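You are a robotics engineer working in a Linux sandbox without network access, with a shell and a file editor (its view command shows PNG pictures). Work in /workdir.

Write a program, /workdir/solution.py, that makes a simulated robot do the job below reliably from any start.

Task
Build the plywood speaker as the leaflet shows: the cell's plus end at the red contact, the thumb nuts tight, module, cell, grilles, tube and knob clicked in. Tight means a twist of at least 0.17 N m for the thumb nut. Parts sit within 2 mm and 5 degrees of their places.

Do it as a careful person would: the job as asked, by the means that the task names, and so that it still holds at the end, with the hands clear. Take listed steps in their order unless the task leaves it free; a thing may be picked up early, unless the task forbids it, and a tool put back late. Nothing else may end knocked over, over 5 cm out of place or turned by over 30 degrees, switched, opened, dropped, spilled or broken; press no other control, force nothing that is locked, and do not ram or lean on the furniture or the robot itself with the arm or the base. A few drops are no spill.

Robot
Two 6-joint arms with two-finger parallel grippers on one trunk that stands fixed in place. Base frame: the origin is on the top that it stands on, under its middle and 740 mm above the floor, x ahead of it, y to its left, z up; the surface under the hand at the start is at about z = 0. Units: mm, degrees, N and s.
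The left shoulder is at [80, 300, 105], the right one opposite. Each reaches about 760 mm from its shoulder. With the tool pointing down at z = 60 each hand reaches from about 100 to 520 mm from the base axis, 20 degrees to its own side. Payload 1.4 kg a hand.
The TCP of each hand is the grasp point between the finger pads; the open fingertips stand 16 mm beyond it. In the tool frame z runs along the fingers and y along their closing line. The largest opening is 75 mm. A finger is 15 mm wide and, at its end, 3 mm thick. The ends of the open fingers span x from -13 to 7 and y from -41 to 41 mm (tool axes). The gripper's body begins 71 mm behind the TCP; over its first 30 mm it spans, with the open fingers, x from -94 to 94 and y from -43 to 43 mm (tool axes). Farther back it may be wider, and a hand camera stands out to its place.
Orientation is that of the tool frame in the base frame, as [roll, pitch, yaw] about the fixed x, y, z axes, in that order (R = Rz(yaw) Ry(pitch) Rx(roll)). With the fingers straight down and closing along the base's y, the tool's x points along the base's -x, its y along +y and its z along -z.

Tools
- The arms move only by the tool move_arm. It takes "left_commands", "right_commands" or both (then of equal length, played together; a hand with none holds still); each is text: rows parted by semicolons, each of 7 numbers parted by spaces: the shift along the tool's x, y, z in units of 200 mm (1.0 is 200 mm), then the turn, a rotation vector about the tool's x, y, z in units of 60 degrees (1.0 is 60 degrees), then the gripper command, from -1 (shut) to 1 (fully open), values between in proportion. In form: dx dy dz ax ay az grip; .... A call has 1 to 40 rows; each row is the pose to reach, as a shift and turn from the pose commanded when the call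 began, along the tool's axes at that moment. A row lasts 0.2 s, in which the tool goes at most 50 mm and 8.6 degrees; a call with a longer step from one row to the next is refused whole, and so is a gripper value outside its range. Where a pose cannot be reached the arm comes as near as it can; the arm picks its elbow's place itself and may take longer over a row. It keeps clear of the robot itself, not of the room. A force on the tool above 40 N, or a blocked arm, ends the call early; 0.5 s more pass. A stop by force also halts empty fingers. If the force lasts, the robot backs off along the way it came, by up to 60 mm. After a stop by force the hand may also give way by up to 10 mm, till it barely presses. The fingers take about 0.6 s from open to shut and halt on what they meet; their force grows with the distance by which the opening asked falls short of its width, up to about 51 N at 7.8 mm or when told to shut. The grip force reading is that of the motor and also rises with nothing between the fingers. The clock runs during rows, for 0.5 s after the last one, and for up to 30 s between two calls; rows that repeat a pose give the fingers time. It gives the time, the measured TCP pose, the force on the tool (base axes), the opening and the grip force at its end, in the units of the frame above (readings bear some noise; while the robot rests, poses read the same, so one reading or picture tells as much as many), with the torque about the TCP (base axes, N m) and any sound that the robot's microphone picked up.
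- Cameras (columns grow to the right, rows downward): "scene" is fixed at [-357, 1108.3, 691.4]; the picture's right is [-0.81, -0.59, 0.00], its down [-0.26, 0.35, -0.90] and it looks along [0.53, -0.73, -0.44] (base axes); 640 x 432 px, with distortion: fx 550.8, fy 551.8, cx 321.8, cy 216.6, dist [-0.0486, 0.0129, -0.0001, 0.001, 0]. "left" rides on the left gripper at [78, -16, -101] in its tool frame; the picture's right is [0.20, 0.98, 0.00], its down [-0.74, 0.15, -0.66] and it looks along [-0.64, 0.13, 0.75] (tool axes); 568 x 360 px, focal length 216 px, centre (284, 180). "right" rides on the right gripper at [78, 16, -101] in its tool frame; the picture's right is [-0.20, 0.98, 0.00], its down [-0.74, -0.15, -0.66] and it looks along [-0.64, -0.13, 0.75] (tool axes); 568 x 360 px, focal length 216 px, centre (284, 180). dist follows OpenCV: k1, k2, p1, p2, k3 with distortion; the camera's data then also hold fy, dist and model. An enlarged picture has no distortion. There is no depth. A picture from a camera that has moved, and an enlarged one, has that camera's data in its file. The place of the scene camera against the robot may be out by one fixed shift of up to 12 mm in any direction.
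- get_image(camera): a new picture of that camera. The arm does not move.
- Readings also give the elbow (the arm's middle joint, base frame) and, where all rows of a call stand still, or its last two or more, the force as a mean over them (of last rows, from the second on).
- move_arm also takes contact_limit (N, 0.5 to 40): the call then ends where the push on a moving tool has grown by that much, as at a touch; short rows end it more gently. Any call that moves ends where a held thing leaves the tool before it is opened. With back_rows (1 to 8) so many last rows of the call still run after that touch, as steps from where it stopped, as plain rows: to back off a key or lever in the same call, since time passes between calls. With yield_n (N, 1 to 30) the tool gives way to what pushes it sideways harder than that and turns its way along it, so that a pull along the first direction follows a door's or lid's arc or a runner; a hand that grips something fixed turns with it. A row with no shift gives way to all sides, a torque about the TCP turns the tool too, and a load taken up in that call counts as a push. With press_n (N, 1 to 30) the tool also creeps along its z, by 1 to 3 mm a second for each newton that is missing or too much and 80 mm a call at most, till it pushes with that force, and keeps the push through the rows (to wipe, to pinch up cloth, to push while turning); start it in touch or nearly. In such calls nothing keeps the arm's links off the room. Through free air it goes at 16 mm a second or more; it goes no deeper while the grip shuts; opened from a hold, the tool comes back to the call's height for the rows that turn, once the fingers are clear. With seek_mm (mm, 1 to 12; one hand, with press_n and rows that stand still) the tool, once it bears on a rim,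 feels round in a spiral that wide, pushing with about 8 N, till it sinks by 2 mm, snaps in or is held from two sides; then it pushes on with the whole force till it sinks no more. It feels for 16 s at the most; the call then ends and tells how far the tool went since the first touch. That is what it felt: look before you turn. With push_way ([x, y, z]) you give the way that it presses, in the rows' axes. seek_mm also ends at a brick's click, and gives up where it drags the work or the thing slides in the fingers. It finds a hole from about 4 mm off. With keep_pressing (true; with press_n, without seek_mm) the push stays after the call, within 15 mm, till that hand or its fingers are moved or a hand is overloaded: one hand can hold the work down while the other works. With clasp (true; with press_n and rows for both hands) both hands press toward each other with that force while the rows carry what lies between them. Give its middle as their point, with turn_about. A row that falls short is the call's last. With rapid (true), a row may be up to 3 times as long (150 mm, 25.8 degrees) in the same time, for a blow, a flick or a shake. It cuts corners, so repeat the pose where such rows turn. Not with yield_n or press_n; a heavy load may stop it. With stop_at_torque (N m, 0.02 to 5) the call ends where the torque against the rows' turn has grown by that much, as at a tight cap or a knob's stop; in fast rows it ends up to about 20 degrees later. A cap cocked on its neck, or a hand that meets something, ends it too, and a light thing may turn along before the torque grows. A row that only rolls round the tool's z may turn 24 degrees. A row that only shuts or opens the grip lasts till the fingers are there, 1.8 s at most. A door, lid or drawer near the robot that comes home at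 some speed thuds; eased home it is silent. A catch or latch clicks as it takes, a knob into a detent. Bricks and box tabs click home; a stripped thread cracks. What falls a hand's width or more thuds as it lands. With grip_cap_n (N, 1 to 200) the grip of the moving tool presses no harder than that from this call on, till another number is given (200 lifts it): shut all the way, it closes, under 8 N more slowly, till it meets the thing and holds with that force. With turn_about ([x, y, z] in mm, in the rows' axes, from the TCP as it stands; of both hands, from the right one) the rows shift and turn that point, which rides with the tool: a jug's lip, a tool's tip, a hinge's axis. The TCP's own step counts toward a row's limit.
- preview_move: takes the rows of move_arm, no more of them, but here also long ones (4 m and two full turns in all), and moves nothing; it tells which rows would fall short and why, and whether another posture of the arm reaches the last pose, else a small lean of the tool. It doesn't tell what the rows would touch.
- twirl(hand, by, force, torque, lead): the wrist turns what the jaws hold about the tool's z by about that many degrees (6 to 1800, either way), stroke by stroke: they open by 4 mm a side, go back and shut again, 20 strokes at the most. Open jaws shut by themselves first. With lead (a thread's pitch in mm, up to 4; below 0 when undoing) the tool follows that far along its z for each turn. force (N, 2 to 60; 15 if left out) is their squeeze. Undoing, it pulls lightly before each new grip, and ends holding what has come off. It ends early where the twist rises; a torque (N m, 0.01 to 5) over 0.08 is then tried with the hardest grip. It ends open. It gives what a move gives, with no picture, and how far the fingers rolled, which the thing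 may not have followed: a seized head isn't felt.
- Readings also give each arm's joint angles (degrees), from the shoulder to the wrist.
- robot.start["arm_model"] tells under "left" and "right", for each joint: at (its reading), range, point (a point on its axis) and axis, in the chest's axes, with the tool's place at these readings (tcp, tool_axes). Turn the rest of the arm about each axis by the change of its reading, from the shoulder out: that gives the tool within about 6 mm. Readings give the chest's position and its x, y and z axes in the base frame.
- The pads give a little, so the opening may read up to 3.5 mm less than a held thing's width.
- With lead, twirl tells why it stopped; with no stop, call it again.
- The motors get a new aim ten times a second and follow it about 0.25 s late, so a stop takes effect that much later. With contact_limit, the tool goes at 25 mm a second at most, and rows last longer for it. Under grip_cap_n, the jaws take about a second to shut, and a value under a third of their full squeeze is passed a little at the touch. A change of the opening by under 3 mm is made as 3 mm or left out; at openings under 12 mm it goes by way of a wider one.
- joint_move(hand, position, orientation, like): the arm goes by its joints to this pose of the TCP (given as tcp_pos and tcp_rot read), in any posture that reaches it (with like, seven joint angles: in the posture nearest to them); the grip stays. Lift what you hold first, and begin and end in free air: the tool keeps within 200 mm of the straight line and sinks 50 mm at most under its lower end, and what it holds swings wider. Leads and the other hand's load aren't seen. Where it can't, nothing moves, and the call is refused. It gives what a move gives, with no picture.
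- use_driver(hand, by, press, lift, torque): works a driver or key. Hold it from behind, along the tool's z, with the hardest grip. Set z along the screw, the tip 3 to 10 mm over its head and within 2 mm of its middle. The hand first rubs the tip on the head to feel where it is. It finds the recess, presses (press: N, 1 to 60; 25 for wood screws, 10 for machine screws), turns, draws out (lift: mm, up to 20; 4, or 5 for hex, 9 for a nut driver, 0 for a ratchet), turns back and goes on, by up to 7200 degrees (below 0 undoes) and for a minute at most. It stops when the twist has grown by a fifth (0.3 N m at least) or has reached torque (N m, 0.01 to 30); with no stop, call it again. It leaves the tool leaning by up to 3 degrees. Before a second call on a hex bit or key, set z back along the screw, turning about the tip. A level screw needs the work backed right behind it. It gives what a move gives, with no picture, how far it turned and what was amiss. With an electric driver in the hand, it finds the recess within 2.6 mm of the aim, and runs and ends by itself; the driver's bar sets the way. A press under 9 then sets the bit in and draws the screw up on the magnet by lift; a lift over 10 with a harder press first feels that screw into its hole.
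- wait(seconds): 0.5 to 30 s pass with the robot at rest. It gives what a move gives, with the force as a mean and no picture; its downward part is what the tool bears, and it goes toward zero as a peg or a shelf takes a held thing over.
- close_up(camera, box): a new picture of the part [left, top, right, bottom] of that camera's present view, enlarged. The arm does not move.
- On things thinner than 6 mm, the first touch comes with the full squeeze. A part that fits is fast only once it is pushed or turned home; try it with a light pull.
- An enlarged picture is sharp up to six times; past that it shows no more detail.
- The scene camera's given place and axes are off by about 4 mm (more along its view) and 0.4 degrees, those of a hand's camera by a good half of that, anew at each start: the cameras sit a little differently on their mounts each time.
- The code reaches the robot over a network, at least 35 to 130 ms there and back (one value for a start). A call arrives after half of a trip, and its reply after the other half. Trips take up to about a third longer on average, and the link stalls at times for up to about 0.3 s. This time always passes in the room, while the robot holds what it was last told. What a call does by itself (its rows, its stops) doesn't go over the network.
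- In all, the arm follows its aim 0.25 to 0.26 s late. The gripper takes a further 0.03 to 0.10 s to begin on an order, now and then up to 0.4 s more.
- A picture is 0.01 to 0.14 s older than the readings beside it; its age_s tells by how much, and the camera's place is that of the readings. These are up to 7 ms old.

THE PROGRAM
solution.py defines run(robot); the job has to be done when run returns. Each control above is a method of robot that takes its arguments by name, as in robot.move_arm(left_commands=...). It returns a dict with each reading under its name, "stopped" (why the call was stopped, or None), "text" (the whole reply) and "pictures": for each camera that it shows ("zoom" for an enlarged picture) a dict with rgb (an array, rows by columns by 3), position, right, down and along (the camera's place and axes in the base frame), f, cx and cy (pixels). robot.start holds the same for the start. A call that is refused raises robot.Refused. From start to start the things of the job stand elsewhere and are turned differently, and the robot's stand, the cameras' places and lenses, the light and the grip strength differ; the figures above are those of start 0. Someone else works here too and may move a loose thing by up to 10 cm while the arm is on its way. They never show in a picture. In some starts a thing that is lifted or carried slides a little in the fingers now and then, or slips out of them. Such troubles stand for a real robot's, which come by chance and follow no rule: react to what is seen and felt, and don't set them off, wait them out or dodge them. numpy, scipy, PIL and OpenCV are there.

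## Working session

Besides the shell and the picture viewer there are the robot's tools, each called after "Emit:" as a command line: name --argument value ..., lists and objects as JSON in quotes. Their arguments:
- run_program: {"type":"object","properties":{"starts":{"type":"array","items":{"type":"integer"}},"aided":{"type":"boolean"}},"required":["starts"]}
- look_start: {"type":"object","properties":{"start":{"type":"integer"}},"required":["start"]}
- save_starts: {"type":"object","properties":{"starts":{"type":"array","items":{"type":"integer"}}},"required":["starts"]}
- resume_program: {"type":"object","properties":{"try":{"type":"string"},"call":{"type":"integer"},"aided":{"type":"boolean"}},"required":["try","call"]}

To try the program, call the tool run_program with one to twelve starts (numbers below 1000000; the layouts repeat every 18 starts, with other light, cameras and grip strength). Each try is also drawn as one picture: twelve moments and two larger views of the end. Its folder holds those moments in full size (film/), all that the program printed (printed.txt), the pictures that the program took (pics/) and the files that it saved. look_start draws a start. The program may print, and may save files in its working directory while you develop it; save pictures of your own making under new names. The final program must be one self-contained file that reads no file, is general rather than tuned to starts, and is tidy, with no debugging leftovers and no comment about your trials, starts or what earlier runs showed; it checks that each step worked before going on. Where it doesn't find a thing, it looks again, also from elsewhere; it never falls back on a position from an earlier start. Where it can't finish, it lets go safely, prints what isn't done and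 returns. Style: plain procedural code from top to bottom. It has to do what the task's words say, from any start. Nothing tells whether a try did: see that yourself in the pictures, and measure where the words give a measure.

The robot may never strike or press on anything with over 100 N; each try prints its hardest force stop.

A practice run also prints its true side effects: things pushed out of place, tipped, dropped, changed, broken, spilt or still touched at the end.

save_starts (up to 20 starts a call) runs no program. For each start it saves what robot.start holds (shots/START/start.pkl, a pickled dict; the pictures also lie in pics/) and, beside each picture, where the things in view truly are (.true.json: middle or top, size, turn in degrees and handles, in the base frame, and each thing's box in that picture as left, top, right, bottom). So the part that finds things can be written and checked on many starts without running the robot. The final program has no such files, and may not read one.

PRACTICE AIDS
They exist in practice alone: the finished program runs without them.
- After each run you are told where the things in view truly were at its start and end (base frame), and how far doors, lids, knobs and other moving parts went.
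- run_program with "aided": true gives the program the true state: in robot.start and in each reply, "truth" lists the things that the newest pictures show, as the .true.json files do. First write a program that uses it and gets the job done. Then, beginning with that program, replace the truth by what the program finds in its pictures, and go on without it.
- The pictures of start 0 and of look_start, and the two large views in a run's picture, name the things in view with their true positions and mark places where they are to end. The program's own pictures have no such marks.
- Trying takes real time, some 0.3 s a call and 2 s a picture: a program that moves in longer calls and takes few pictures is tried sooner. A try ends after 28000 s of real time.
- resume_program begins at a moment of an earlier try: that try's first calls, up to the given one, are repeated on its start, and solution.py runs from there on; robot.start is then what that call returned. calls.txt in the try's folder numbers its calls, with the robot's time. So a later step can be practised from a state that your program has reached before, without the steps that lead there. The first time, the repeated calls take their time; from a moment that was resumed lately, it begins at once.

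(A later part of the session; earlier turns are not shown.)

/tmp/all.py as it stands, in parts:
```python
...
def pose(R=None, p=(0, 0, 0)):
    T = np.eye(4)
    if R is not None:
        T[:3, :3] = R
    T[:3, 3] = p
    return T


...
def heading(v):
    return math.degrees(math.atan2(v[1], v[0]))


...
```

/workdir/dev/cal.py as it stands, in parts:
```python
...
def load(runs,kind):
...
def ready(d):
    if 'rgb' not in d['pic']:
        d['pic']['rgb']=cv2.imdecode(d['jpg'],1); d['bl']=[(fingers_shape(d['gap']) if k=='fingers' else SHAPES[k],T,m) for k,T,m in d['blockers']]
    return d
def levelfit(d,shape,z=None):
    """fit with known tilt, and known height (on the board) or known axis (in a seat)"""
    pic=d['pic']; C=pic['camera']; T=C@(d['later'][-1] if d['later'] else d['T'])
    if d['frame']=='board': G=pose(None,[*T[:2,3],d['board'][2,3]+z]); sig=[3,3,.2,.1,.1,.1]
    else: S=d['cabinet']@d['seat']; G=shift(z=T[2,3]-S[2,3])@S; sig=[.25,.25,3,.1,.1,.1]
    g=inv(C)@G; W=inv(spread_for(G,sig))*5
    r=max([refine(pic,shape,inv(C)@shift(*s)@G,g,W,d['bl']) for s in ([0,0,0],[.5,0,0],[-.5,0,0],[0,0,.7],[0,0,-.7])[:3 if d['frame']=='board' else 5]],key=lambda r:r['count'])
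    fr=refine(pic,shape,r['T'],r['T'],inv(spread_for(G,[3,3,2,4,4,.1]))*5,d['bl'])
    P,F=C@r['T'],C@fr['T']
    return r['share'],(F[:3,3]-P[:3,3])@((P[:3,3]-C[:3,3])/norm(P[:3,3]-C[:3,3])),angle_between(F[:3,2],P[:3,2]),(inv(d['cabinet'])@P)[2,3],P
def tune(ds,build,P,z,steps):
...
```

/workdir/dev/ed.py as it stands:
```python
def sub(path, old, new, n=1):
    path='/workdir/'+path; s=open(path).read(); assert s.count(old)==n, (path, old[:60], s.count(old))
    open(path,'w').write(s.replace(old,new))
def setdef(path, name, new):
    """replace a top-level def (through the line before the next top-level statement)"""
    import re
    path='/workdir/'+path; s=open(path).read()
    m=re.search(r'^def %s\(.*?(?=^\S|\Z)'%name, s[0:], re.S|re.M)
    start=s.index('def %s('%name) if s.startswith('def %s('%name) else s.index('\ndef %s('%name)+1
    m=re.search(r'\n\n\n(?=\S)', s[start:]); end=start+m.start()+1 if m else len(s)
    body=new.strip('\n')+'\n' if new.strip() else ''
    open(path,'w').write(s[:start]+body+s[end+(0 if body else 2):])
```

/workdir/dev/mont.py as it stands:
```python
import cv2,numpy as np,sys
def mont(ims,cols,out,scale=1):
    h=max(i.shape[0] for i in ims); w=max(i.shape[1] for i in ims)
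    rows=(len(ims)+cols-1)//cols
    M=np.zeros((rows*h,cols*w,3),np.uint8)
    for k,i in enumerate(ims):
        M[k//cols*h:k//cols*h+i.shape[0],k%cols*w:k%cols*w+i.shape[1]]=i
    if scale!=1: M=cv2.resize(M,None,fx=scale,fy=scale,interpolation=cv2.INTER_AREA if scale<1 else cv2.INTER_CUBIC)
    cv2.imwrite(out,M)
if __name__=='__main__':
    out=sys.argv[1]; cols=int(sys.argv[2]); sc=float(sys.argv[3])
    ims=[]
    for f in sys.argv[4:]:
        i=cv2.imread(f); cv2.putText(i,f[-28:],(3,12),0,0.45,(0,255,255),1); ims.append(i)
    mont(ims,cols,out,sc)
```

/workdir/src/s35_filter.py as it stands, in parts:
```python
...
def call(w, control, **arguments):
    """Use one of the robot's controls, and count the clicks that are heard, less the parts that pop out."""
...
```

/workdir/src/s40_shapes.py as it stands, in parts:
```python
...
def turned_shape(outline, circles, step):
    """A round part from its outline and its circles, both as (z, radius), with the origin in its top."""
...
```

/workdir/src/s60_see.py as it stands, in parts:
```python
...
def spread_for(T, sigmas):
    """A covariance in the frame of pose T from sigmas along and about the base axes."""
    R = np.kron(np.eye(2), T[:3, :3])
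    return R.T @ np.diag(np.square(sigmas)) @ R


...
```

Emit:
run_program --starts '[19,21,25,33,24,30,26,32]'

```text
start 19: the program ran to its end; ended at 316 s after 202 calls; force stops 0; side effects: none; picture: runs/040_start19/film.png
truly, at the start (base frame, mm): speaker cabinet middle [210.0, -27.0, 49.0], turned -90.0 degrees; speaker front panel middle [360.0, -27.0, 24.0], turned -90.0 degrees; partition middle [290.0, 173.0, 34.0], turned -90.0 degrees; loudspeaker driver middle [398.0, 173.0, 28.0], turned -90.0 degrees; partition middle [290.0, 233.0, 34.0], turned -90.0 degrees; loudspeaker driver middle [438.0, 286.0, 28.0], turned -133.0 degrees; amplifier module middle [180.0, 178.0, 39.0], turned -90.0 degrees; rechargeable cell middle [143.0, 279.0, 20.0], turned 110.0 degrees; thumb nut middle [178.0, -190.0, 19.0], turned 67.0 degrees; thumb nut middle [230.0, -227.0, 19.0], turned -90.0 degrees; thumb nut middle [146.0, -265.0, 19.0], turned 126.0 degrees; thumb nut middle [212.0, -279.0, 19.0], turned -180.0 degrees; grille middle [390.0, -232.0, 16.0], turned -90.0 degrees; grille middle [416.0, -345.0, 16.0], turned 65.0 degrees; bass tube middle [300.0, -232.0, 26.0], turned -90.0 degrees; round knob middle [300.0, -302.0, 19.0], turned -90.0 degrees
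truly, at the end (base frame, mm): speaker cabinet middle [188.0, 10.0, 49.0], turned -90.0 degrees; speaker front panel middle [360.0, -27.0, 24.0], turned -90.0 degrees; partition middle [290.0, 173.0, 34.0], turned -90.0 degrees; loudspeaker driver middle [398.0, 173.0, 28.0], turned -90.0 degrees; partition middle [290.0, 233.0, 34.0], turned -90.0 degrees; loudspeaker driver middle [438.0, 286.0, 28.0], turned -133.0 degrees; amplifier module middle [180.0, 178.0, 39.0], turned -90.0 degrees; rechargeable cell middle [111.0, 242.0, 9.0], turned 99.0 degrees; thumb nut middle [178.0, -190.0, 19.0], turned 67.0 degrees; thumb nut middle [230.0, -227.0, 19.0], turned -90.0 degrees; thumb nut middle [146.0, -265.0, 19.0], turned 126.0 degrees; thumb nut middle [212.0, -279.0, 19.0], turned -180.0 degrees; grille middle [390.0, -232.0, 16.0], turned -90.0 degrees; grille middle [416.0, -345.0, 16.0], turned 65.0 degrees; bass tube middle [300.0, -232.0, 26.0], turned -90.0 degrees; round knob middle [300.0, -302.0, 19.0], turned -90.0 degrees
[95] trouble: the arm cannot get there
[112] trouble: the fingers do not get to the cell
[127] trouble: stopped in row 4 (left hand): the held thing left the tool; the commanded pose is now the measured one
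[132] trouble: the arm cannot get there
[146] trouble: the cell is not where it was
[156] trouble: the cell is not where it was
[166] trouble: the cell is not where it was
[190] trouble: the arm cannot get there
[194] trouble: the arm cannot get there
[198] trouble: the arm cannot get there
[198] Stopped: too many troubles. Not done: cell, module, partition, partition, panel, nut, nut, nut, nut, driver, driver, grille, grille, knob, tube

start 21: the program ran to its end; ended at 857 s after 650 calls; force stops 0; side effects: sp grille1 is still touched; picture: runs/040_start21/film.png
truly, at the start (base frame, mm): speaker cabinet middle [260.0, -30.0, 49.0], turned -90.0 degrees; speaker front panel middle [410.0, -29.0, 24.0], turned -90.0 degrees; partition middle [340.0, 170.0, 34.0], turned -90.0 degrees; loudspeaker driver middle [448.0, 171.0, 28.0], turned -90.0 degrees; partition middle [339.0, 230.0, 34.0], turned -90.0 degrees; loudspeaker driver middle [488.0, 369.0, 21.0], turned 11.0 degrees; rechargeable cell middle [191.0, 269.0, 20.0], turned 123.0 degrees; thumb nut middle [226.0, -230.0, 19.0], turned -90.0 degrees; thumb nut middle [281.0, -230.0, 19.0], turned -90.0 degrees; thumb nut middle [213.0, -324.0, 19.0], turned 78.0 degrees; thumb nut middle [290.0, -336.0, 19.0], turned -94.0 degrees; grille middle [437.0, -212.0, 16.0], turned 81.0 degrees; grille middle [508.0, -358.0, 14.0], turned -137.0 degrees; bass tube middle [351.0, -235.0, 26.0], turned -90.0 degrees; round knob middle [352.0, -305.0, 19.0], turned -90.0 degrees; teal t-shirt middle [294.0, 487.0, 36.0], its own corners (two of the hem, then the upper outer ends) [[239.0, 442.0, 1.0], [276.0, 558.0, 1.0], [217.0, 487.0, 4.0], [318.0, 407.0, 1.0]], the middle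 of its top edge [253.0, 407.0, 22.0], 14% lying open
truly, at the end (base frame, mm): speaker cabinet middle [238.0, 6.0, 49.0], turned -89.0 degrees; speaker front panel middle [237.0, 7.0, 74.0], turned -90.0 degrees; partition middle [238.0, -38.0, 48.0], turned -90.0 degrees; loudspeaker driver middle [238.0, -77.0, 65.0], turned 10.0 degrees; loudspeaker driver middle [236.0, 90.0, 65.0], turned -15.0 degrees; thumb nut middle [197.0, 129.0, 88.0], turned 80.0 degrees; thumb nut middle [277.0, 129.0, 88.0], turned 59.0 degrees; thumb nut middle [199.0, -117.0, 88.0], turned -170.0 degrees; thumb nut middle [279.0, -117.0, 88.0], turned -45.0 degrees; grille middle [238.0, -77.0, 81.0], turned -180.0 degrees; grille middle [518.0, -359.0, 127.0], turned -134.0 degrees; bass tube middle [351.0, -235.0, 26.0], turned -90.0 degrees; round knob middle [352.0, -305.0, 19.0], turned -90.0 degrees; teal t-shirt middle [294.0, 487.0, 36.0], its own corners (two of the hem, then the upper outer ends) [[239.0, 442.0, 1.0], [276.0, 558.0, 1.0], [217.0, 487.0, 4.0], [318.0, 407.0, 1.0]], the middle of its top edge [253.0, 407.0, 22.0], 14% lying open; folded grey t-shirt middle [381.0, -586.0, 9.0], turned -91.0 degrees; folded grey t-shirt middle [364.0, -591.0, 29.0], turned -89.0 degrees
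[87] trouble: the fingers do not get to the cell
[90] trouble: the arm cannot get there
[580] trouble: the grille is not where it was
[628] trouble: the fingers do not get to the grille
[644] trouble: there is no place to set the grille down
[646] trouble: there is no place to set the grille down
[648] trouble: there is no place to set the grille down
[650] trouble: there is no place to set the grille down
[650] trouble: there is no place to set the grille down
[650] trouble: there is no place to set the grille down
[650] trouble: there is no place to set the grille down
[650] trouble: there is no place to set the grille down
[650] Stopped: too many troubles. Not done: grille, knob, tube
[650] trouble: there is no place to set the grille down
[650] trouble: there is no place to set the grille down
[650] trouble: there is no place to set the grille down
[650] Not done: taking the hands clear

start 25: the program ran to its end; ended at 760 s after 656 calls; force stops 1, the hardest at 41 N; side effects: sp panel is still touched; sp nut1 is still touched; picture: runs/040_start25/film.png
truly, at the start (base frame, mm): speaker cabinet middle [223.0, -5.0, 49.0], turned 100.0 degrees; speaker front panel middle [410.0, -27.0, 24.0], turned -90.0 degrees; partition middle [340.0, 173.0, 34.0], turned -90.0 degrees; loudspeaker driver middle [448.0, 173.0, 28.0], turned -90.0 degrees; partition middle [340.0, 233.0, 34.0], turned -90.0 degrees; loudspeaker driver middle [421.0, 291.0, 28.0], turned 51.0 degrees; amplifier module middle [230.0, 178.0, 39.0], turned -90.0 degrees; rechargeable cell middle [192.0, 262.0, 20.0], turned -64.0 degrees; thumb nut middle [216.0, -218.0, 19.0], turned -56.0 degrees; thumb nut middle [296.0, -213.0, 19.0], turned -60.0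 degrees; thumb nut middle [212.0, -344.0, 19.0], turned 84.0 degrees; thumb nut middle [248.0, -298.0, 19.0], turned -40.0 degrees; grille middle [440.0, -232.0, 16.0], turned -90.0 degrees; grille middle [507.0, -333.0, 14.0], turned -144.0 degrees; bass tube middle [350.0, -232.0, 26.0], turned -90.0 degrees; round knob middle [350.0, -302.0, 19.0], turned -90.0 degrees
truly, at the end (base frame, mm): speaker cabinet middle [247.0, -299.0, 67.0], turned 153.0 degrees; speaker front panel middle [241.0, -298.0, 91.0], turned 152.0 degrees; loudspeaker driver middle [448.0, 173.0, 28.0], turned -90.0 degrees; loudspeaker driver middle [421.0, 291.0, 28.0], turned 51.0 degrees; amplifier module middle [253.0, -277.0, 89.0], turned 153.0 degrees; thumb nut middle [362.0, -317.0, 136.0], turned 156.0 degrees; thumb nut middle [327.0, -389.0, 129.0], turned -105.0 degrees; grille middle [441.0, -232.0, 16.0], turned -90.0 degrees; grille middle [510.0, -333.0, 14.0], turned -145.0 degrees; bass tube middle [351.0, -232.0, 26.0], turned -90.0 degrees; round knob middle [350.0, -297.0, 19.0], turned -92.0 degrees; teal t-shirt middle [294.0, 487.0, 36.0], its own corners (two of the hem, then the upper outer ends) [[239.0, 442.0, 1.0], [276.0, 558.0, 1.0], [217.0, 487.0, 4.0], [318.0, 407.0, 1.0]], the middle of its top edge [253.0, 407.0, 22.0], 14% lying open; folded grey t-shirt middle [364.0, -591.0, 29.0], turned -89.0 degrees; folded grey t-shirt middle [381.0, -586.0, 9.0], turned -91.0 degrees; banana plug middle [154.0, -652.0, 6.0], turned 0.0 degrees; banana plug middle [116.0, -652.0, 6.0], turned 0.0 degrees
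[319] trouble: the speaker is not where it was
[630] trouble: the speaker is not where it was
[651] trouble: stopped in row 8 (right hand): the force on the tool passed its limit at 41 N (the readings are from after the stop); the commanded pose is now the measured one
[654] trouble: there is no place to set the nut down
[656] trouble: there is no place to set the nut down
[656] trouble: there is no place to set the nut down
[656] trouble: there is no place to set the nut down
[656] trouble: there is no place to set the nut down
[656] trouble: there is no place to set the nut down
[656] trouble: there is no place to set the nut down
[656] trouble: there is no place to set the nut down
[656] Stopped: too many troubles. Not done: nut, nut, nut, driver, driver, grille, grille, knob, tube
[656] trouble: there is no place to set the nut down
[656] trouble: there is no place to set the nut down
[656] trouble: there is no place to set the nut down
[656] Not done: taking the hands clear

start 33: the program ran to its end; ended at 1554 s after 1192 calls; force stops 1, the hardest at 42 N; side effects: none; picture: runs/040_start33/film.png
truly, at the start (base frame, mm): speaker cabinet middle [210.0, 23.0, 49.0], turned -90.0 degrees; speaker front panel middle [360.0, 23.0, 24.0], turned -90.0 degrees; partition middle [290.0, 223.0, 34.0], turned -90.0 degrees; loudspeaker driver middle [398.0, 223.0, 28.0], turned -90.0 degrees; partition middle [290.0, 283.0, 34.0], turned -90.0 degrees; loudspeaker driver middle [440.0, 299.0, 28.0], turned 91.0 degrees; amplifier module middle [180.0, 228.0, 39.0], turned -90.0 degrees; rechargeable cell middle [148.0, 311.0, 20.0], turned 82.0 degrees; thumb nut middle [186.0, -143.0, 19.0], turned -139.0 degrees; thumb nut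 middle [256.0, -183.0, 19.0], turned 108.0 degrees; thumb nut middle [175.0, -232.0, 19.0], turned -90.0 degrees; thumb nut middle [213.0, -277.0, 19.0], turned 60.0 degrees; grille middle [411.0, -190.0, 16.0], turned -122.0 degrees; grille middle [459.0, -299.0, 13.0], turned -130.0 degrees; bass tube middle [300.0, -182.0, 26.0], turned -90.0 degrees; round knob middle [309.0, -274.0, 19.0], turned -6.0 degrees
truly, at the end (base frame, mm): speaker cabinet middle [190.0, 27.0, 49.0], turned -90.0 degrees; speaker front panel middle [189.0, 28.0, 74.0], turned -90.0 degrees; partition middle [189.0, -17.0, 48.0], turned 90.0 degrees; loudspeaker driver middle [188.0, -56.0, 65.0], turned 100.0 degrees; loudspeaker driver middle [189.0, 112.0, 65.0], turned -151.0 degrees; rechargeable cell middle [212.0, 27.0, 36.0], turned -90.0 degrees; thumb nut middle [150.0, 150.0, 88.0], turned -16.0 degrees; thumb nut middle [230.0, 150.0, 88.0], turned 128.0 degrees; thumb nut middle [149.0, -96.0, 88.0], turned -19.0 degrees; thumb nut middle [229.0, -96.0, 88.0], turned 128.0 degrees; grille middle [189.0, -56.0, 81.0], turned -33.0 degrees; grille middle [189.0, 112.0, 81.0], turned -72.0 degrees; bass tube middle [211.0, 28.0, 69.0], turned -160.0 degrees; round knob middle [166.0, 27.0, 86.0], turned -47.0 degrees; teal t-shirt middle [244.0, 537.0, 36.0], its own corners (two of the hem, then the upper outer ends) [[189.0, 492.0, 1.0], [226.0, 608.0, 1.0], [167.0, 537.0, 4.0], [268.0, 457.0, 1.0]], the middle of its top edge [203.0, 457.0, 22.0], 14% lying open; folded grey t-shirt middle [314.0, -541.0, 29.0], turned -89.0 degrees
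[676] trouble: the driver does not go into its place
[794] trouble: the driver does not go into its place
[918] trouble: the driver does not go into its place
[1055] trouble: the fingers do not get to the grille

start 24: the program ran to its end; ended at 1188 s after 930 calls; force stops 0; side effects: none; picture: runs/040_start24/film.png
truly, at the start (base frame, mm): speaker cabinet middle [223.0, -81.0, 49.0], turned -67.0 degrees; speaker front panel middle [410.0, -77.0, 24.0], turned -90.0 degrees; partition middle [340.0, 123.0, 34.0], turned -90.0 degrees; loudspeaker driver middle [448.0, 123.0, 28.0], turned -90.0 degrees; partition middle [340.0, 183.0, 34.0], turned -90.0 degrees; loudspeaker driver middle [533.0, 280.0, 20.0], turned 115.0 degrees; amplifier module middle [230.0, 128.0, 39.0], turned -90.0 degrees; rechargeable cell middle [227.0, 230.0, 20.0], turned -177.0 degrees; thumb nut middle [225.0, -277.0, 19.0], turned -90.0 degrees; thumb nut middle [307.0, -286.0, 19.0], turned 178.0 degrees; thumb nut middle [200.0, -324.0, 19.0], turned -30.0 degrees; thumb nut middle [265.0, -365.0, 19.0], turned -57.0 degrees; grille middle [440.0, -282.0, 16.0], turned -90.0 degrees; grille middle [444.0, -399.0, 16.0], turned 56.0 degrees; bass tube middle [350.0, -282.0, 26.0], turned -90.0 degrees; round knob middle [346.0, -392.0, 19.0], turned -113.0 degrees
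truly, at the end (base frame, mm): speaker cabinet middle [238.0, -41.0, 49.0], turned -90.0 degrees; speaker front panel middle [237.0, -41.0, 74.0], turned -90.0 degrees; loudspeaker driver middle [237.0, -124.0, 65.0], turned 28.0 degrees; loudspeaker driver middle [238.0, 44.0, 65.0], turned -145.0 degrees; amplifier module middle [214.0, -41.0, 69.0], turned -90.0 degrees; rechargeable cell middle [260.0, -41.0, 36.0], turned -90.0 degrees; thumb nut middle [198.0, 82.0, 88.0], turned -131.0 degrees; thumb nut middle [278.0, 82.0, 88.0], turned -81.0 degrees; thumb nut middle [197.0, -164.0, 88.0], turned 67.0 degrees; thumb nut middle [277.0, -164.0, 88.0], turned -6.0 degrees; grille middle [237.0, -125.0, 81.0], turned -34.0 degrees; grille middle [238.0, 43.0, 81.0], turned -124.0 degrees; bass tube middle [259.0, -41.0, 69.0], turned 49.0 degrees; round knob middle [214.0, -41.0, 86.0], turned -34.0 degrees; teal t-shirt middle [294.0, 437.0, 36.0], its own corners (two of the hem, then the upper outer ends) [[239.0, 392.0, 1.0], [276.0, 508.0, 1.0], [217.0, 437.0, 4.0], [318.0, 357.0, 1.0]], the middle of its top edge [253.0, 357.0, 22.0], 14% lying open; folded grey t-shirt middle [364.0, -641.0, 29.0], turned -89.0 degrees
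[111] trouble: the fingers do not get to the cell
[710] trouble: the driver does not go into its place

start 30: the program ran to its end; ended at 902 s after 822 calls; force stops 0; side effects: none; picture: runs/040_start30/film.png
truly, at the start (base frame, mm): speaker cabinet middle [198.0, 36.0, 44.0], turned -129.0 degrees; speaker front panel middle [410.0, 23.0, 24.0], turned -90.0 degrees; partition middle [340.0, 223.0, 34.0], turned -90.0 degrees; loudspeaker driver middle [448.0, 223.0, 28.0], turned -90.0 degrees; partition middle [340.0, 283.0, 34.0], turned -90.0 degrees; loudspeaker driver middle [540.0, 371.0, 20.0], turned 71.0 degrees; rechargeable cell middle [231.0, 357.0, 20.0], turned 0.0 degrees; thumb nut middle [198.0, -167.0, 19.0], turned -20.0 degrees; thumb nut middle [316.0, -141.0, 19.0], turned 105.0 degrees; thumb nut middle [191.0, -217.0, 19.0], turned -16.0 degrees; thumb nut middle [280.0, -232.0, 19.0], turned -90.0 degrees; grille middle [440.0, -182.0, 16.0], turned -90.0 degrees; grille middle [467.0, -270.0, 16.0], turned -3.0 degrees; bass tube middle [350.0, -182.0, 26.0], turned -90.0 degrees; round knob middle [350.0, -252.0, 19.0], turned -90.0 degrees; folded grey t-shirt middle [364.0, -541.0, 29.0], turned -89.0 degrees
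truly, at the end (base frame, mm): speaker cabinet middle [240.0, 18.0, 49.0], turned -90.0 degrees; speaker front panel middle [240.0, 19.0, 74.0], turned -90.0 degrees; loudspeaker driver middle [240.0, -64.0, 65.0], turned 170.0 degrees; loudspeaker driver middle [540.0, 371.0, 20.0], turned 71.0 degrees; amplifier module middle [216.0, 18.0, 69.0], turned -90.0 degrees; rechargeable cell middle [262.0, 18.0, 36.0], turned -90.0 degrees; thumb nut middle [200.0, -105.0, 88.0], turned 34.0 degrees; thumb nut middle [280.0, -105.0, 88.0], turned -68.0 degrees; grille middle [440.0, -182.0, 16.0], turned -90.0 degrees; grille middle [467.0, -270.0, 16.0], turned -3.0 degrees; bass tube middle [350.0, -182.0, 26.0], turned -90.0 degrees; round knob middle [350.0, -252.0, 19.0], turned -90.0 degrees; teal t-shirt middle [294.0, 537.0, 36.0], its own corners (two of the hem, then the upper outer ends) [[239.0, 492.0, 1.0], [276.0, 608.0, 1.0], [217.0, 537.0, 4.0], [318.0, 457.0, 1.0]], the middle of its top edge [253.0, 457.0, 22.0], 14% lying open; folded grey t-shirt middle [364.0, -541.0, 29.0], turned -89.0 degrees; folded grey t-shirt middle [381.0, -536.0, 9.0], turned -91.0 degrees; banana plug middle [154.0, -602.0, 6.0], turned 0.0 degrees
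[528] trouble: the driver is not where it was
[560] trouble: the driver is not where it was
[572] trouble: the driver is not where it was
[582] trouble: the driver is not where it was
[596] trouble: the driver is not where it was
[627] trouble: the driver is not where it was
[639] trouble: the driver is not where it was
[712] trouble: the driver is not where it was
[761] trouble: the driver is not where it was
[821] trouble: the driver is not where it was
[821] Stopped: too many troubles. Not done: driver, grille, grille, knob, tube

start 26: the program ran to its end; ended at 992 s after 771 calls; force stops 0; side effects: none; picture: runs/040_start26/film.png
truly, at the start (base frame, mm): speaker cabinet middle [241.0, 41.0, 49.0], turned 89.0 degrees; speaker front panel middle [360.0, 23.0, 24.0], turned -90.0 degrees; partition middle [290.0, 223.0, 34.0], turned -90.0 degrees; loudspeaker driver middle [398.0, 223.0, 28.0], turned -90.0 degrees; partition middle [290.0, 283.0, 34.0], turned -90.0 degrees; loudspeaker driver middle [398.0, 308.0, 28.0], turned -90.0 degrees; amplifier module middle [180.0, 228.0, 39.0], turned -90.0 degrees; rechargeable cell middle [188.0, 280.0, 20.0], turned 9.0 degrees; thumb nut middle [164.0, -138.0, 19.0], turned -113.0 degrees; thumb nut middle [257.0, -179.0, 19.0], turned 111.0 degrees; thumb nut middle [175.0, -232.0, 19.0], turned -90.0 degrees; thumb nut middle [230.0, -232.0, 19.0], turned -90.0 degrees; grille middle [427.0, -193.0, 16.0], turned 173.0 degrees; grille middle [453.0, -285.0, 15.0], turned -89.0 degrees; bass tube middle [300.0, -182.0, 26.0], turned -90.0 degrees; round knob middle [294.0, -277.0, 19.0], turned -19.0 degrees
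truly, at the end (base frame, mm): speaker cabinet middle [190.0, 37.0, 49.0], turned -90.0 degrees; speaker front panel middle [190.0, 36.0, 74.0], turned -90.0 degrees; partition middle [190.0, -7.0, 48.0], turned -90.0 degrees; loudspeaker driver middle [190.0, -47.0, 65.0], turned -59.0 degrees; loudspeaker driver middle [189.0, 120.0, 65.0], turned -159.0 degrees; rechargeable cell middle [212.0, 37.0, 37.0], turned -90.0 degrees; thumb nut middle [149.0, 160.0, 88.0], turned -134.0 degrees; thumb nut middle [229.0, 160.0, 88.0], turned -9.0 degrees; thumb nut middle [151.0, -86.0, 88.0], turned -20.0 degrees; thumb nut middle [231.0, -86.0, 88.0], turned -59.0 degrees; grille middle [190.0, -48.0, 81.0], turned 173.0 degrees; grille middle [190.0, 120.0, 81.0], turned -17.0 degrees; bass tube middle [212.0, 36.0, 69.0], turned -170.0 degrees; round knob middle [166.0, 37.0, 86.0], turned -58.0 degrees; teal t-shirt middle [244.0, 537.0, 36.0], its own corners (two of the hem, then the upper outer ends) [[189.0, 492.0, 1.0], [226.0, 608.0, 1.0], [167.0, 537.0, 4.0], [268.0, 457.0, 1.0]], the middle of its top edge [203.0, 457.0, 22.0], 14% lying open; folded grey t-shirt middle [314.0, -541.0, 29.0], turned -89.0 degrees

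start 32: the program ran to its end; ended at 1462 s after 1159 calls; force stops 0; side effects: none; picture: runs/040_start32/film.png
truly, at the start (base frame, mm): speaker cabinet middle [226.0, -13.0, 49.0], turned 56.0 degrees; speaker front panel middle [410.0, -27.0, 24.0], turned -90.0 degrees; partition middle [340.0, 173.0, 34.0], turned -90.0 degrees; loudspeaker driver middle [448.0, 173.0, 28.0], turned -90.0 degrees; partition middle [340.0, 233.0, 34.0], turned -90.0 degrees; loudspeaker driver middle [493.0, 308.0, 28.0], turned 171.0 degrees; amplifier module middle [230.0, 178.0, 39.0], turned -90.0 degrees; rechargeable cell middle [209.0, 320.0, 20.0], turned -7.0 degrees; thumb nut middle [225.0, -227.0, 19.0], turned -90.0 degrees; thumb nut middle [269.0, -190.0, 19.0], turned -10.0 degrees; thumb nut middle [225.0, -282.0, 19.0], turned -90.0 degrees; thumb nut middle [280.0, -282.0, 19.0], turned -90.0 degrees; grille middle [440.0, -232.0, 16.0], turned -90.0 degrees; grille middle [440.0, -322.0, 16.0], turned -90.0 degrees; bass tube middle [350.0, -232.0, 26.0], turned -90.0 degrees; round knob middle [350.0, -302.0, 19.0], turned -90.0 degrees
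truly, at the end (base frame, mm): speaker cabinet middle [244.0, 6.0, 49.0], turned -89.0 degrees; speaker front panel middle [244.0, 5.0, 74.0], turned -89.0 degrees; partition middle [244.0, -38.0, 48.0], turned 91.0 degrees; loudspeaker driver middle [245.0, -78.0, 65.0], turned 49.0 degrees; loudspeaker driver middle [243.0, 89.0, 65.0], turned 171.0 degrees; amplifier module middle [220.0, 5.0, 69.0], turned -89.0 degrees; rechargeable cell middle [266.0, 6.0, 37.0], turned -89.0 degrees; thumb nut middle [282.0, 129.0, 88.0], turned 80.0 degrees; thumb nut middle [202.0, 128.0, 88.0], turned 30.0 degrees; thumb nut middle [205.0, -118.0, 88.0], turned -29.0 degrees; thumb nut middle [285.0, -117.0, 88.0], turned -50.0 degrees; grille middle [245.0, -79.0, 81.0], turned -20.0 degrees; grille middle [243.0, 89.0, 81.0], turned 90.0 degrees; bass tube middle [266.0, 5.0, 69.0], turned 69.0 degrees; round knob middle [220.0, 5.0, 86.0], turned -140.0 degrees; teal t-shirt middle [294.0, 487.0, 36.0], its own corners (two of the hem, then the upper outer ends) [[239.0, 442.0, 1.0], [276.0, 558.0, 1.0], [217.0, 487.0, 4.0], [318.0, 407.0, 1.0]], the middle of its top edge [253.0, 407.0, 22.0], 14% lying open
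[85] trouble: the fingers do not get to the cell
[218] trouble: the cell does not go into its place
[327] trouble: the cell does not go into its place
[439] trouble: the cell does not go into its place
[557] trouble: the cell does not go into its place
```

```bash
cd /workdir
grep -h END runs/040*/log.txt | grep -v SAVED; for s in 19 21 24 32; do echo "## $s"; awk '/===== cell/{f=1} /===== module/{f=0} f' runs/040_start$s/log.txt | grep -E "PLAN|PRINT|settle False|TRACE|  ! " | head -9 | cut -c1-230; done
```

```text
[202] END t=316 wall 690 cpu 173
[650] END t=857 wall 1604 cpu 189
[930] END t=1188 wall 2232 cpu 190
[656] END t=760 wall 2011 cpu 150
[771] END t=992 wall 1959 cpu 153
[822] END t=902 wall 1757 cpu 279
[1159] END t=1462 wall 3037 cpu 216
[1192] END t=1554 wall 3086 cpu 207
## 19
[94] PLAN cell (140 275 21) left cost 30.6 lean 26 stop (255 291 21) t=115
[95]     ! move_arm None ["left hand out of reach, approached as far as the arm can: row 10 (row 10: the arm would meet the robot's body; short by 3.0 mm and 0.0 degrees)"] 
[95] PRINT trouble: the arm cannot get there
[98] PLAN cell (140 275 21) left cost 30.6 lean 26 stop (255 291 21) t=130
[112] settle False tol 0.8 (-2.4 2.2 4.8) (0.6 0.9 0.7)
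[112] TRACE goal (28 -4 140 69 87 -43) (-0.2 0.3 -0.6 1.8 0.3 0.5) (-0.1 -0.4 -0.3 1.6 0.3 0.4) (-0.1 0.7 -0.8 1.9 0.2 0.4) (-0.2 -0.4 -0.4 1.6 0.2 0.2) (-0.6 0.8 -0.9 1.9 -0.0 0.2) (-0.6 -0.1 -0.5 1.7 0.0 0.1)
[112] PRINT trouble: the fingers do not get to the cell
[114] PLAN cell (138 281 17) left cost 44.8 lean 22 stop (255 291 21) t=158
[127]     ! move_arm stopped in row 4 (left hand): the held thing left the tool; the commanded pose is now the measured one [] 
## 21
[73] PLAN cell (188 264 21) left cost 15.3 lean 0 stop (307 279 21) t=100
[87] settle False tol 0.8 (-3.3 0.3 1.5) (0.3 1.5 -0.3)
[87] TRACE goal (2 -19 142 58 89 34) (0.1 0.2 -0.3 1.2 0.2 -0.3) (0.1 0.6 -0.6 1.4 0.2 -0.2) (0.1 -0.3 -0.0 1.0 0.2 -0.0) (0.1 0.2 -0.3 1.2 0.1 -0.0) (0.2 0.6 -0.6 1.4 0.2 -0.2) (0.2 0.7 -0.6 1.4 0.2 -0.0)
[87] PRINT trouble: the fingers do not get to the cell
[89] PLAN cell (189 265 20) left cost 17.0 lean 5 stop (278 279 21) t=128
[90]     ! move_arm None ["left hand out of reach, approached as far as the arm can: row 8 (row 8: the arm would meet the robot's body; short by 2.0 mm and 9.0 degrees)"] 
[90] PRINT trouble: the arm cannot get there
[93] PLAN cell (189 265 20) left cost 17.0 lean 5 stop (278 279 21) t=141
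[113] PLAN cell (277 278 21) left cost 4.8 lean 10 stop None t=171
## 24
[96] PLAN cell (222 229 21) right cost 6.2 lean 25 stop None t=114
[111] settle False tol 0.8 (0.3 1.0 3.2) (0.5 0.2 0.7)
[111] TRACE goal (63 48 61 46 72 69) (-0.0 -0.3 -0.4 0.1 0.1 0.2) (0.0 -0.1 -0.6 0.5 -0.1 -0.0) (0.0 -0.0 -0.6 0.5 -0.1 -0.3) (-0.1 0.2 -1.0 0.8 -0.2 -0.7) (-0.1 0.1 -0.9 0.6 -0.4 -0.3) (-0.1 0.1 -0.8 0.6 -0.5 -0.3) (-0.2 0.2 -0.8
[111] PRINT trouble: the fingers do not get to the cell
[113] PLAN cell (218 228 21) right cost 11.4 lean 21 stop None t=137
[129] settle False tol 0.8 (0.3 0.7 1.7) (0.4 -0.0 -0.2)
[150]     ! move_arm None ['heard: snap'] 
## 32
[73] PLAN cell (218 316 21) left cost 12.2 lean 5 stop None t=102
[85] settle False tol 0.8 (-3.5 -1.4 4.5) (-0.5 1.1 -0.1)
[85] TRACE goal (1 -2 131 57 97 -3) (0.2 -0.7 -0.4 1.7 -0.2 -0.0) (-0.2 -0.1 -0.8 2.1 -0.6 -0.1) (-0.0 -0.0 -0.8 2.1 -0.5 -0.1) (-0.1 -0.2 -0.8 2.0 -0.5 -0.1) (-0.1 -0.2 -0.8 2.0 -0.5 -0.1) (0.0 -0.2 -0.8 2.0 -0.5 -0.1)
[85] PRINT trouble: the fingers do not get to the cell
[87] PLAN cell (220 319 15) left cost 24.2 lean 6 stop None t=124
[100] settle False tol 0.8 (-1.8 -1.6 1.6) (-0.6 1.4 0.3)
[100] TRACE goal (1 -2 131 57 97 -2) (0.4 -0.2 -0.1 0.7 -0.1 0.2) (-0.3 -0.2 -0.1 0.7 -0.7 -0.0) (-0.2 -0.2 -0.2 0.8 -0.7 0.0) (-0.1 0.2 -0.4 1.0 -0.7 -0.0) (-0.1 0.4 -0.6 1.2 -0.7 -0.0) (-0.1 0.8 -0.9 1.5 -0.6 0.2)
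[218] PRINT trouble: the cell does not go into its place
[327] PRINT trouble: the cell does not go into its place
```

```bash
cd /workdir && for s in 19 21 24 32; do echo "## $s"; awk '/===== cell/{f=1} /do not get/{f=0} f' runs/040_start$s/log.txt | grep -E "fit#[0-9]* cell" | tail -6 | cut -c1-90 | awk 'NR%3'; grep -m1 -E "^\[54\] cell" runs/040_start$s/log.txt; done; cd dev; python3 - <<'E'
import cv2,glob,re
from mont import mont
ims=[]
for s in (19,21,24,32):
    L=open(f'/workdir/runs/040_start{s}/log.txt').read(); L=L[:L.index('do not get')]
    n=int(re.findall(r'fit#(\d+) cell',L)[-2]); ims.append(cv2.imread(glob.glob(f'/workdir/runs/040_start{s}/dbg/%03d_*.jpg'%n)[0]))
mont(ims,2,'/workdir/v/a.png')
E
```

```text
## 19
[101] fit#46 cell z2.8 e0.67 c1.00 n134 s2.3 d (-1.8 6.3 -3.8) (-1.4 -0.5 0.6)
[101] fit#47 cell z2.8 e0.64 c1.00 n131 s1.7 d (0.6 0.8 -0.7) (0.4 0.2 0.7)
[106] fit#50 cell z3.0 e0.71 c1.00 n151 s1.8 d (-0.7 -0.9 -3.3) (-1.0 -0.4 -0.3)
[106] fit#51 cell z3.0 e0.57 c0.98 n124 s2.4 d (-0.1 1.2 -1.1) (-0.1 -0.0 -0.7)
[54] cell (139.1 275.3 21.0) yaw -160.6 tilt 90.0 merit 0.5
## 21
[77] fit#15 cell z3.6 e0.75 c1.00 n163 s0.6 d (-0.0 0.5 -1.2) (0.2 0.1 0.7)
[77] fit#16 cell z3.6 e0.75 c1.00 n161 s1.6 d (-0.1 -0.1 -0.8) (-0.0 -0.0 -0.2)
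[81] fit#19 cell z3.6 e0.75 c1.00 n163 s0.4 d (0.5 0.2 -0.3) (0.0 0.0 -0.1)
[81] fit#20 cell z3.6 e0.74 c1.00 n161 s1.9 d (-0.1 -0.1 -0.9) (-0.1 -0.1 -0.1)
[54] cell (187.7 264.1 21.0) yaw -148.6 tilt 90.0 merit 0.6
## 24
[99] fit#48 cell z2.8 e0.70 c0.95 n144 s0.8 d (-3.1 -1.0 -0.0) (-0.1 1.1 -2.2)
[99] fit#49 cell z2.8 e0.69 c0.95 n142 s1.4 d (0.1 0.0 -0.1) (-0.0 0.7 -0.1)
[104] fit#52 cell z3.1 e0.69 c0.91 n147 s0.3 d (-0.4 0.2 0.0) (-0.0 0.5 0.4)
[104] fit#53 cell z3.1 e0.68 c0.90 n144 s1.6 d (0.1 0.0 -0.3) (-0.0 0.8 -0.1)
[54] cell (221.5 227.7 21.0) yaw 94.8 tilt 90.0 merit 0.5
## 32
[76] fit#16 cell z2.4 e0.75 c1.00 n182 s3.7 d (1.7 2.8 -7.0) (0.3 2.8 0.4)
[76] fit#17 cell z2.4 e0.68 c1.00 n166 s2.1 d (-1.2 -1.2 -0.8) (0.1 0.6 -0.8)
[79] fit#21 cell z2.6 e0.80 c1.00 n195 s3.1 d (1.3 1.1 -5.7) (0.3 2.2 0.3)
[79] fit#22 cell z2.6 e0.64 c1.00 n155 s1.9 d (-1.2 -1.2 -0.6) (0.1 0.6 -0.3)
[54] cell (218.6 316.5 21.1) yaw -97.1 tilt 90.0 merit 0.7
```

View /workdir/v/a.png

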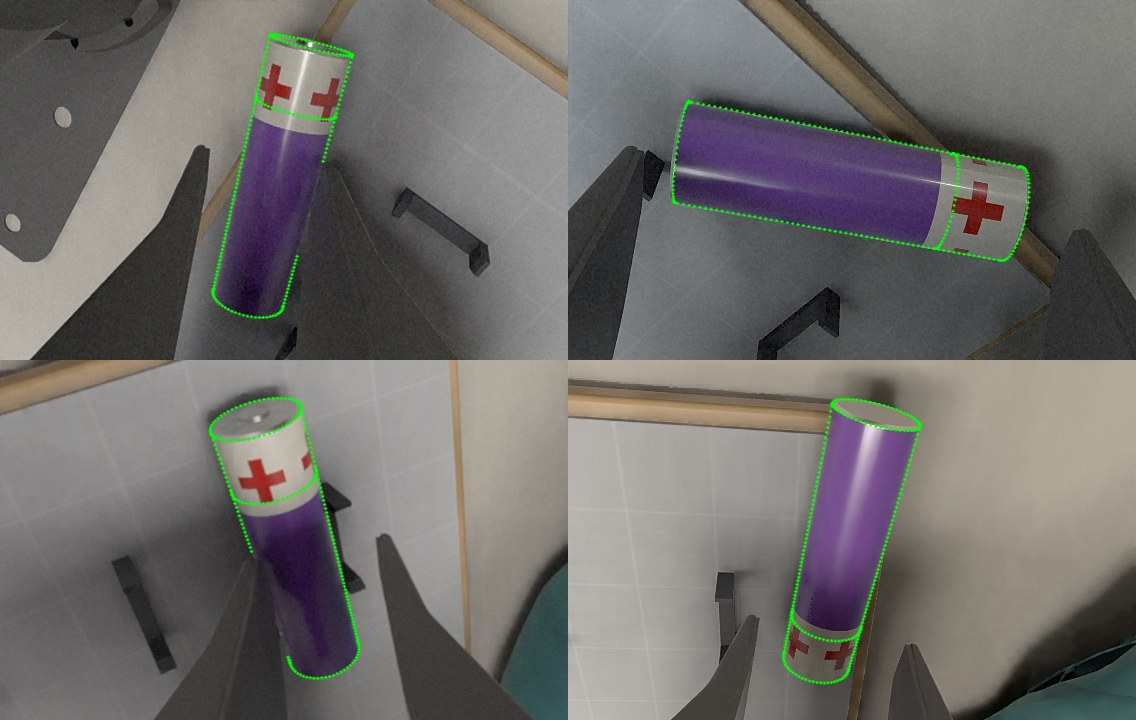

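```bash
cd /workdir/dev && export OMP_NUM_THREADS=1 && python3 - <<'E'
from ed import *
sub('dev/cal.py',"""    if d['frame']=='board': G=pose(None,[*T[:2,3],d['board'][2,3]+z]); sig=[3,3,.2,.1,.1,.1]
""","""    if d['frame']=='board':
        R=rz(heading(T[:3,2]))@ry(90) if d['kind']=='cell' else rz(heading(T[:3,0])); ray=T[:3,3]-C[:3,3]
        G=pose(R,T[:3,3]+ray*(d['board'][2,3]+z-T[2,3])/ray[2]); sig=[3,3,.2,.1,.1,.1 if d['kind'] in ROUND and d['kind']!='cell' else 3]
""")
sub('dev/cal.py',"spread_for(G,[3,3,2,4,4,.1])","spread_for(G,[3,3,2,4,4,sig[5]])")
E
cat > cal2.py <<'E'
from cal import *
import sys
def pick(kind,test,n=30):
    ds=[]
    for d in load(['040'],kind):
        T=d['pic']['camera']@(d['later'][-1] if d['later'] else d['T'])
        if d['later'] and d['pic']['f']>450 and d['frame'] in('board','cabinet') and test(d,T): ds.append(d)
    return [ready(d) for d in ds[::max(len(ds)//n,1)]]
up=lambda d,T:T[2,2]>0.99 and (d['frame']=='board' and abs(T[2,3]-d['board'][2,3]-KINDS[d['kind']][2][0][1])<4 or d['seat'] is not None)
for kind in sys.argv[1:]:
    print('##',kind)
    if kind=='cell':
        ds=pick(kind,lambda d,T:d['frame']=='board' and abs(T[2,2])<.1 and T[2,3]>13)
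        for d in ds: d['later']=d['later'][:1]
        tune(ds,lambda a,b,c,r:turned_shape([(a,r),(-c,r)],[(a,r),(b,r),(-c,r)],1.0),[30.5,14.0,32.3,9.1],9.1,(0.4,0.15))
    if kind=='tube': tune(pick(kind,up),lambda r0,ch,r,h,bore:turned_shape([(0,r0),(-ch,r),(-h,r),(-7,11.2),(-30,11.2)],[(0,r0),(-h,r),(0,bore)],1.0),[14.7,0.4,15,6.8,9.5],30,(0.3,0.15))
    if kind=='knob': tune(pick(kind,up),lambda r0,ch,r,h:turned_shape([(0,r0),(-ch,r),(-h,r)],[(0,r0),(-ch,r),(-h,r)],1.0),[9.5,1.5,11,16.5],16.5,(0.3,0.15))
    if kind=='grille': tune(pick(kind,up),lambda r0,ch,r,h,a,b,c,e:turned_shape([(0,r0),(-ch,r),(-h,r)],[(0,r0),(-ch,r),(-h,r),(0,a),(0,b),(0,c),(0,e)],2.0),[29.2,0.4,29.5,10,26.6,22.4,15.2,9.6],10,(0.3,0.15))
    if kind=='driver': tune(pick(kind,up),lambda r,h,a,za,b,zb:turned_shape([(0,r),(-h,r),(-h,21),(-22,16),(-34,16)],[(0,r),(-h,r),(za,a),(zb,b),(-34,16)],2.0),[26,6,22.3,0,18.5,0],34,(0.4,0.15))
    if kind in('module','partition','nut'):
        ds=pick(kind,up); R=np.array([levelfit(d,SHAPES[kind],KINDS[kind][2][0][1])[:3] for d in ds if d['frame']=='board']); print(len(R),'share %.2f depth bias %.2f sd %.2f tilt %.1f'%(R[:,0].mean(),R[:,1].mean(),R[:,1].std(),R[:,2].mean()))
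E
(python3 cal2.py cell tube knob module > /tmp/p1 2>&1 & python3 cal2.py grille driver partition nut > /tmp/p2 2>&1; wait; cat /tmp/p1 /tmp/p2 | grep -v "^0\.[34] ")
```

```text
## cell
start [30.5, 14.0, 32.3, 9.1] 0.733
0.15 [30.5, 14.0, 32.3, 9.1] 0.733
depth bias -0.13 sd 1.08 tilt 0.9
## tube
start [14.7, 0.4, 15, 6.8, 9.5] 0.602
0.15 [15.0, 0.4, 15, 6.95, 8.9] 0.709
depth bias 0.55 sd 0.42 tilt 0.3
## knob
start [9.5, 1.5, 11, 16.5] 0.752
0.15 [9.5, 1.5, 11, 16.5] 0.752
depth bias -0.53 sd 0.45 tilt 0.3
## module
14 share 0.72 depth bias 1.27 sd 0.48 tilt 0.6
## grille
start [29.2, 0.4, 29.5, 10, 26.6, 22.4, 15.2, 9.6] 0.682
0.15 [29.5, -0.2, 29.5, 9.7, 26.6, 22.4, 15.2, 9.6] 0.873
depth bias 0.36 sd 0.17 tilt 0.4
## driver
start [26, 6, 22.3, 0, 18.5, 0] 0.68
0.15 [25.85, 5.9, 22.3, 0, 18.9, -0.4] 0.864
depth bias -0.07 sd 0.25 tilt 0.3
## partition
18 share 0.91 depth bias 0.15 sd 0.38 tilt 0.6
## nut
26 share 0.76 depth bias -0.72 sd 0.85 tilt 0.7
```

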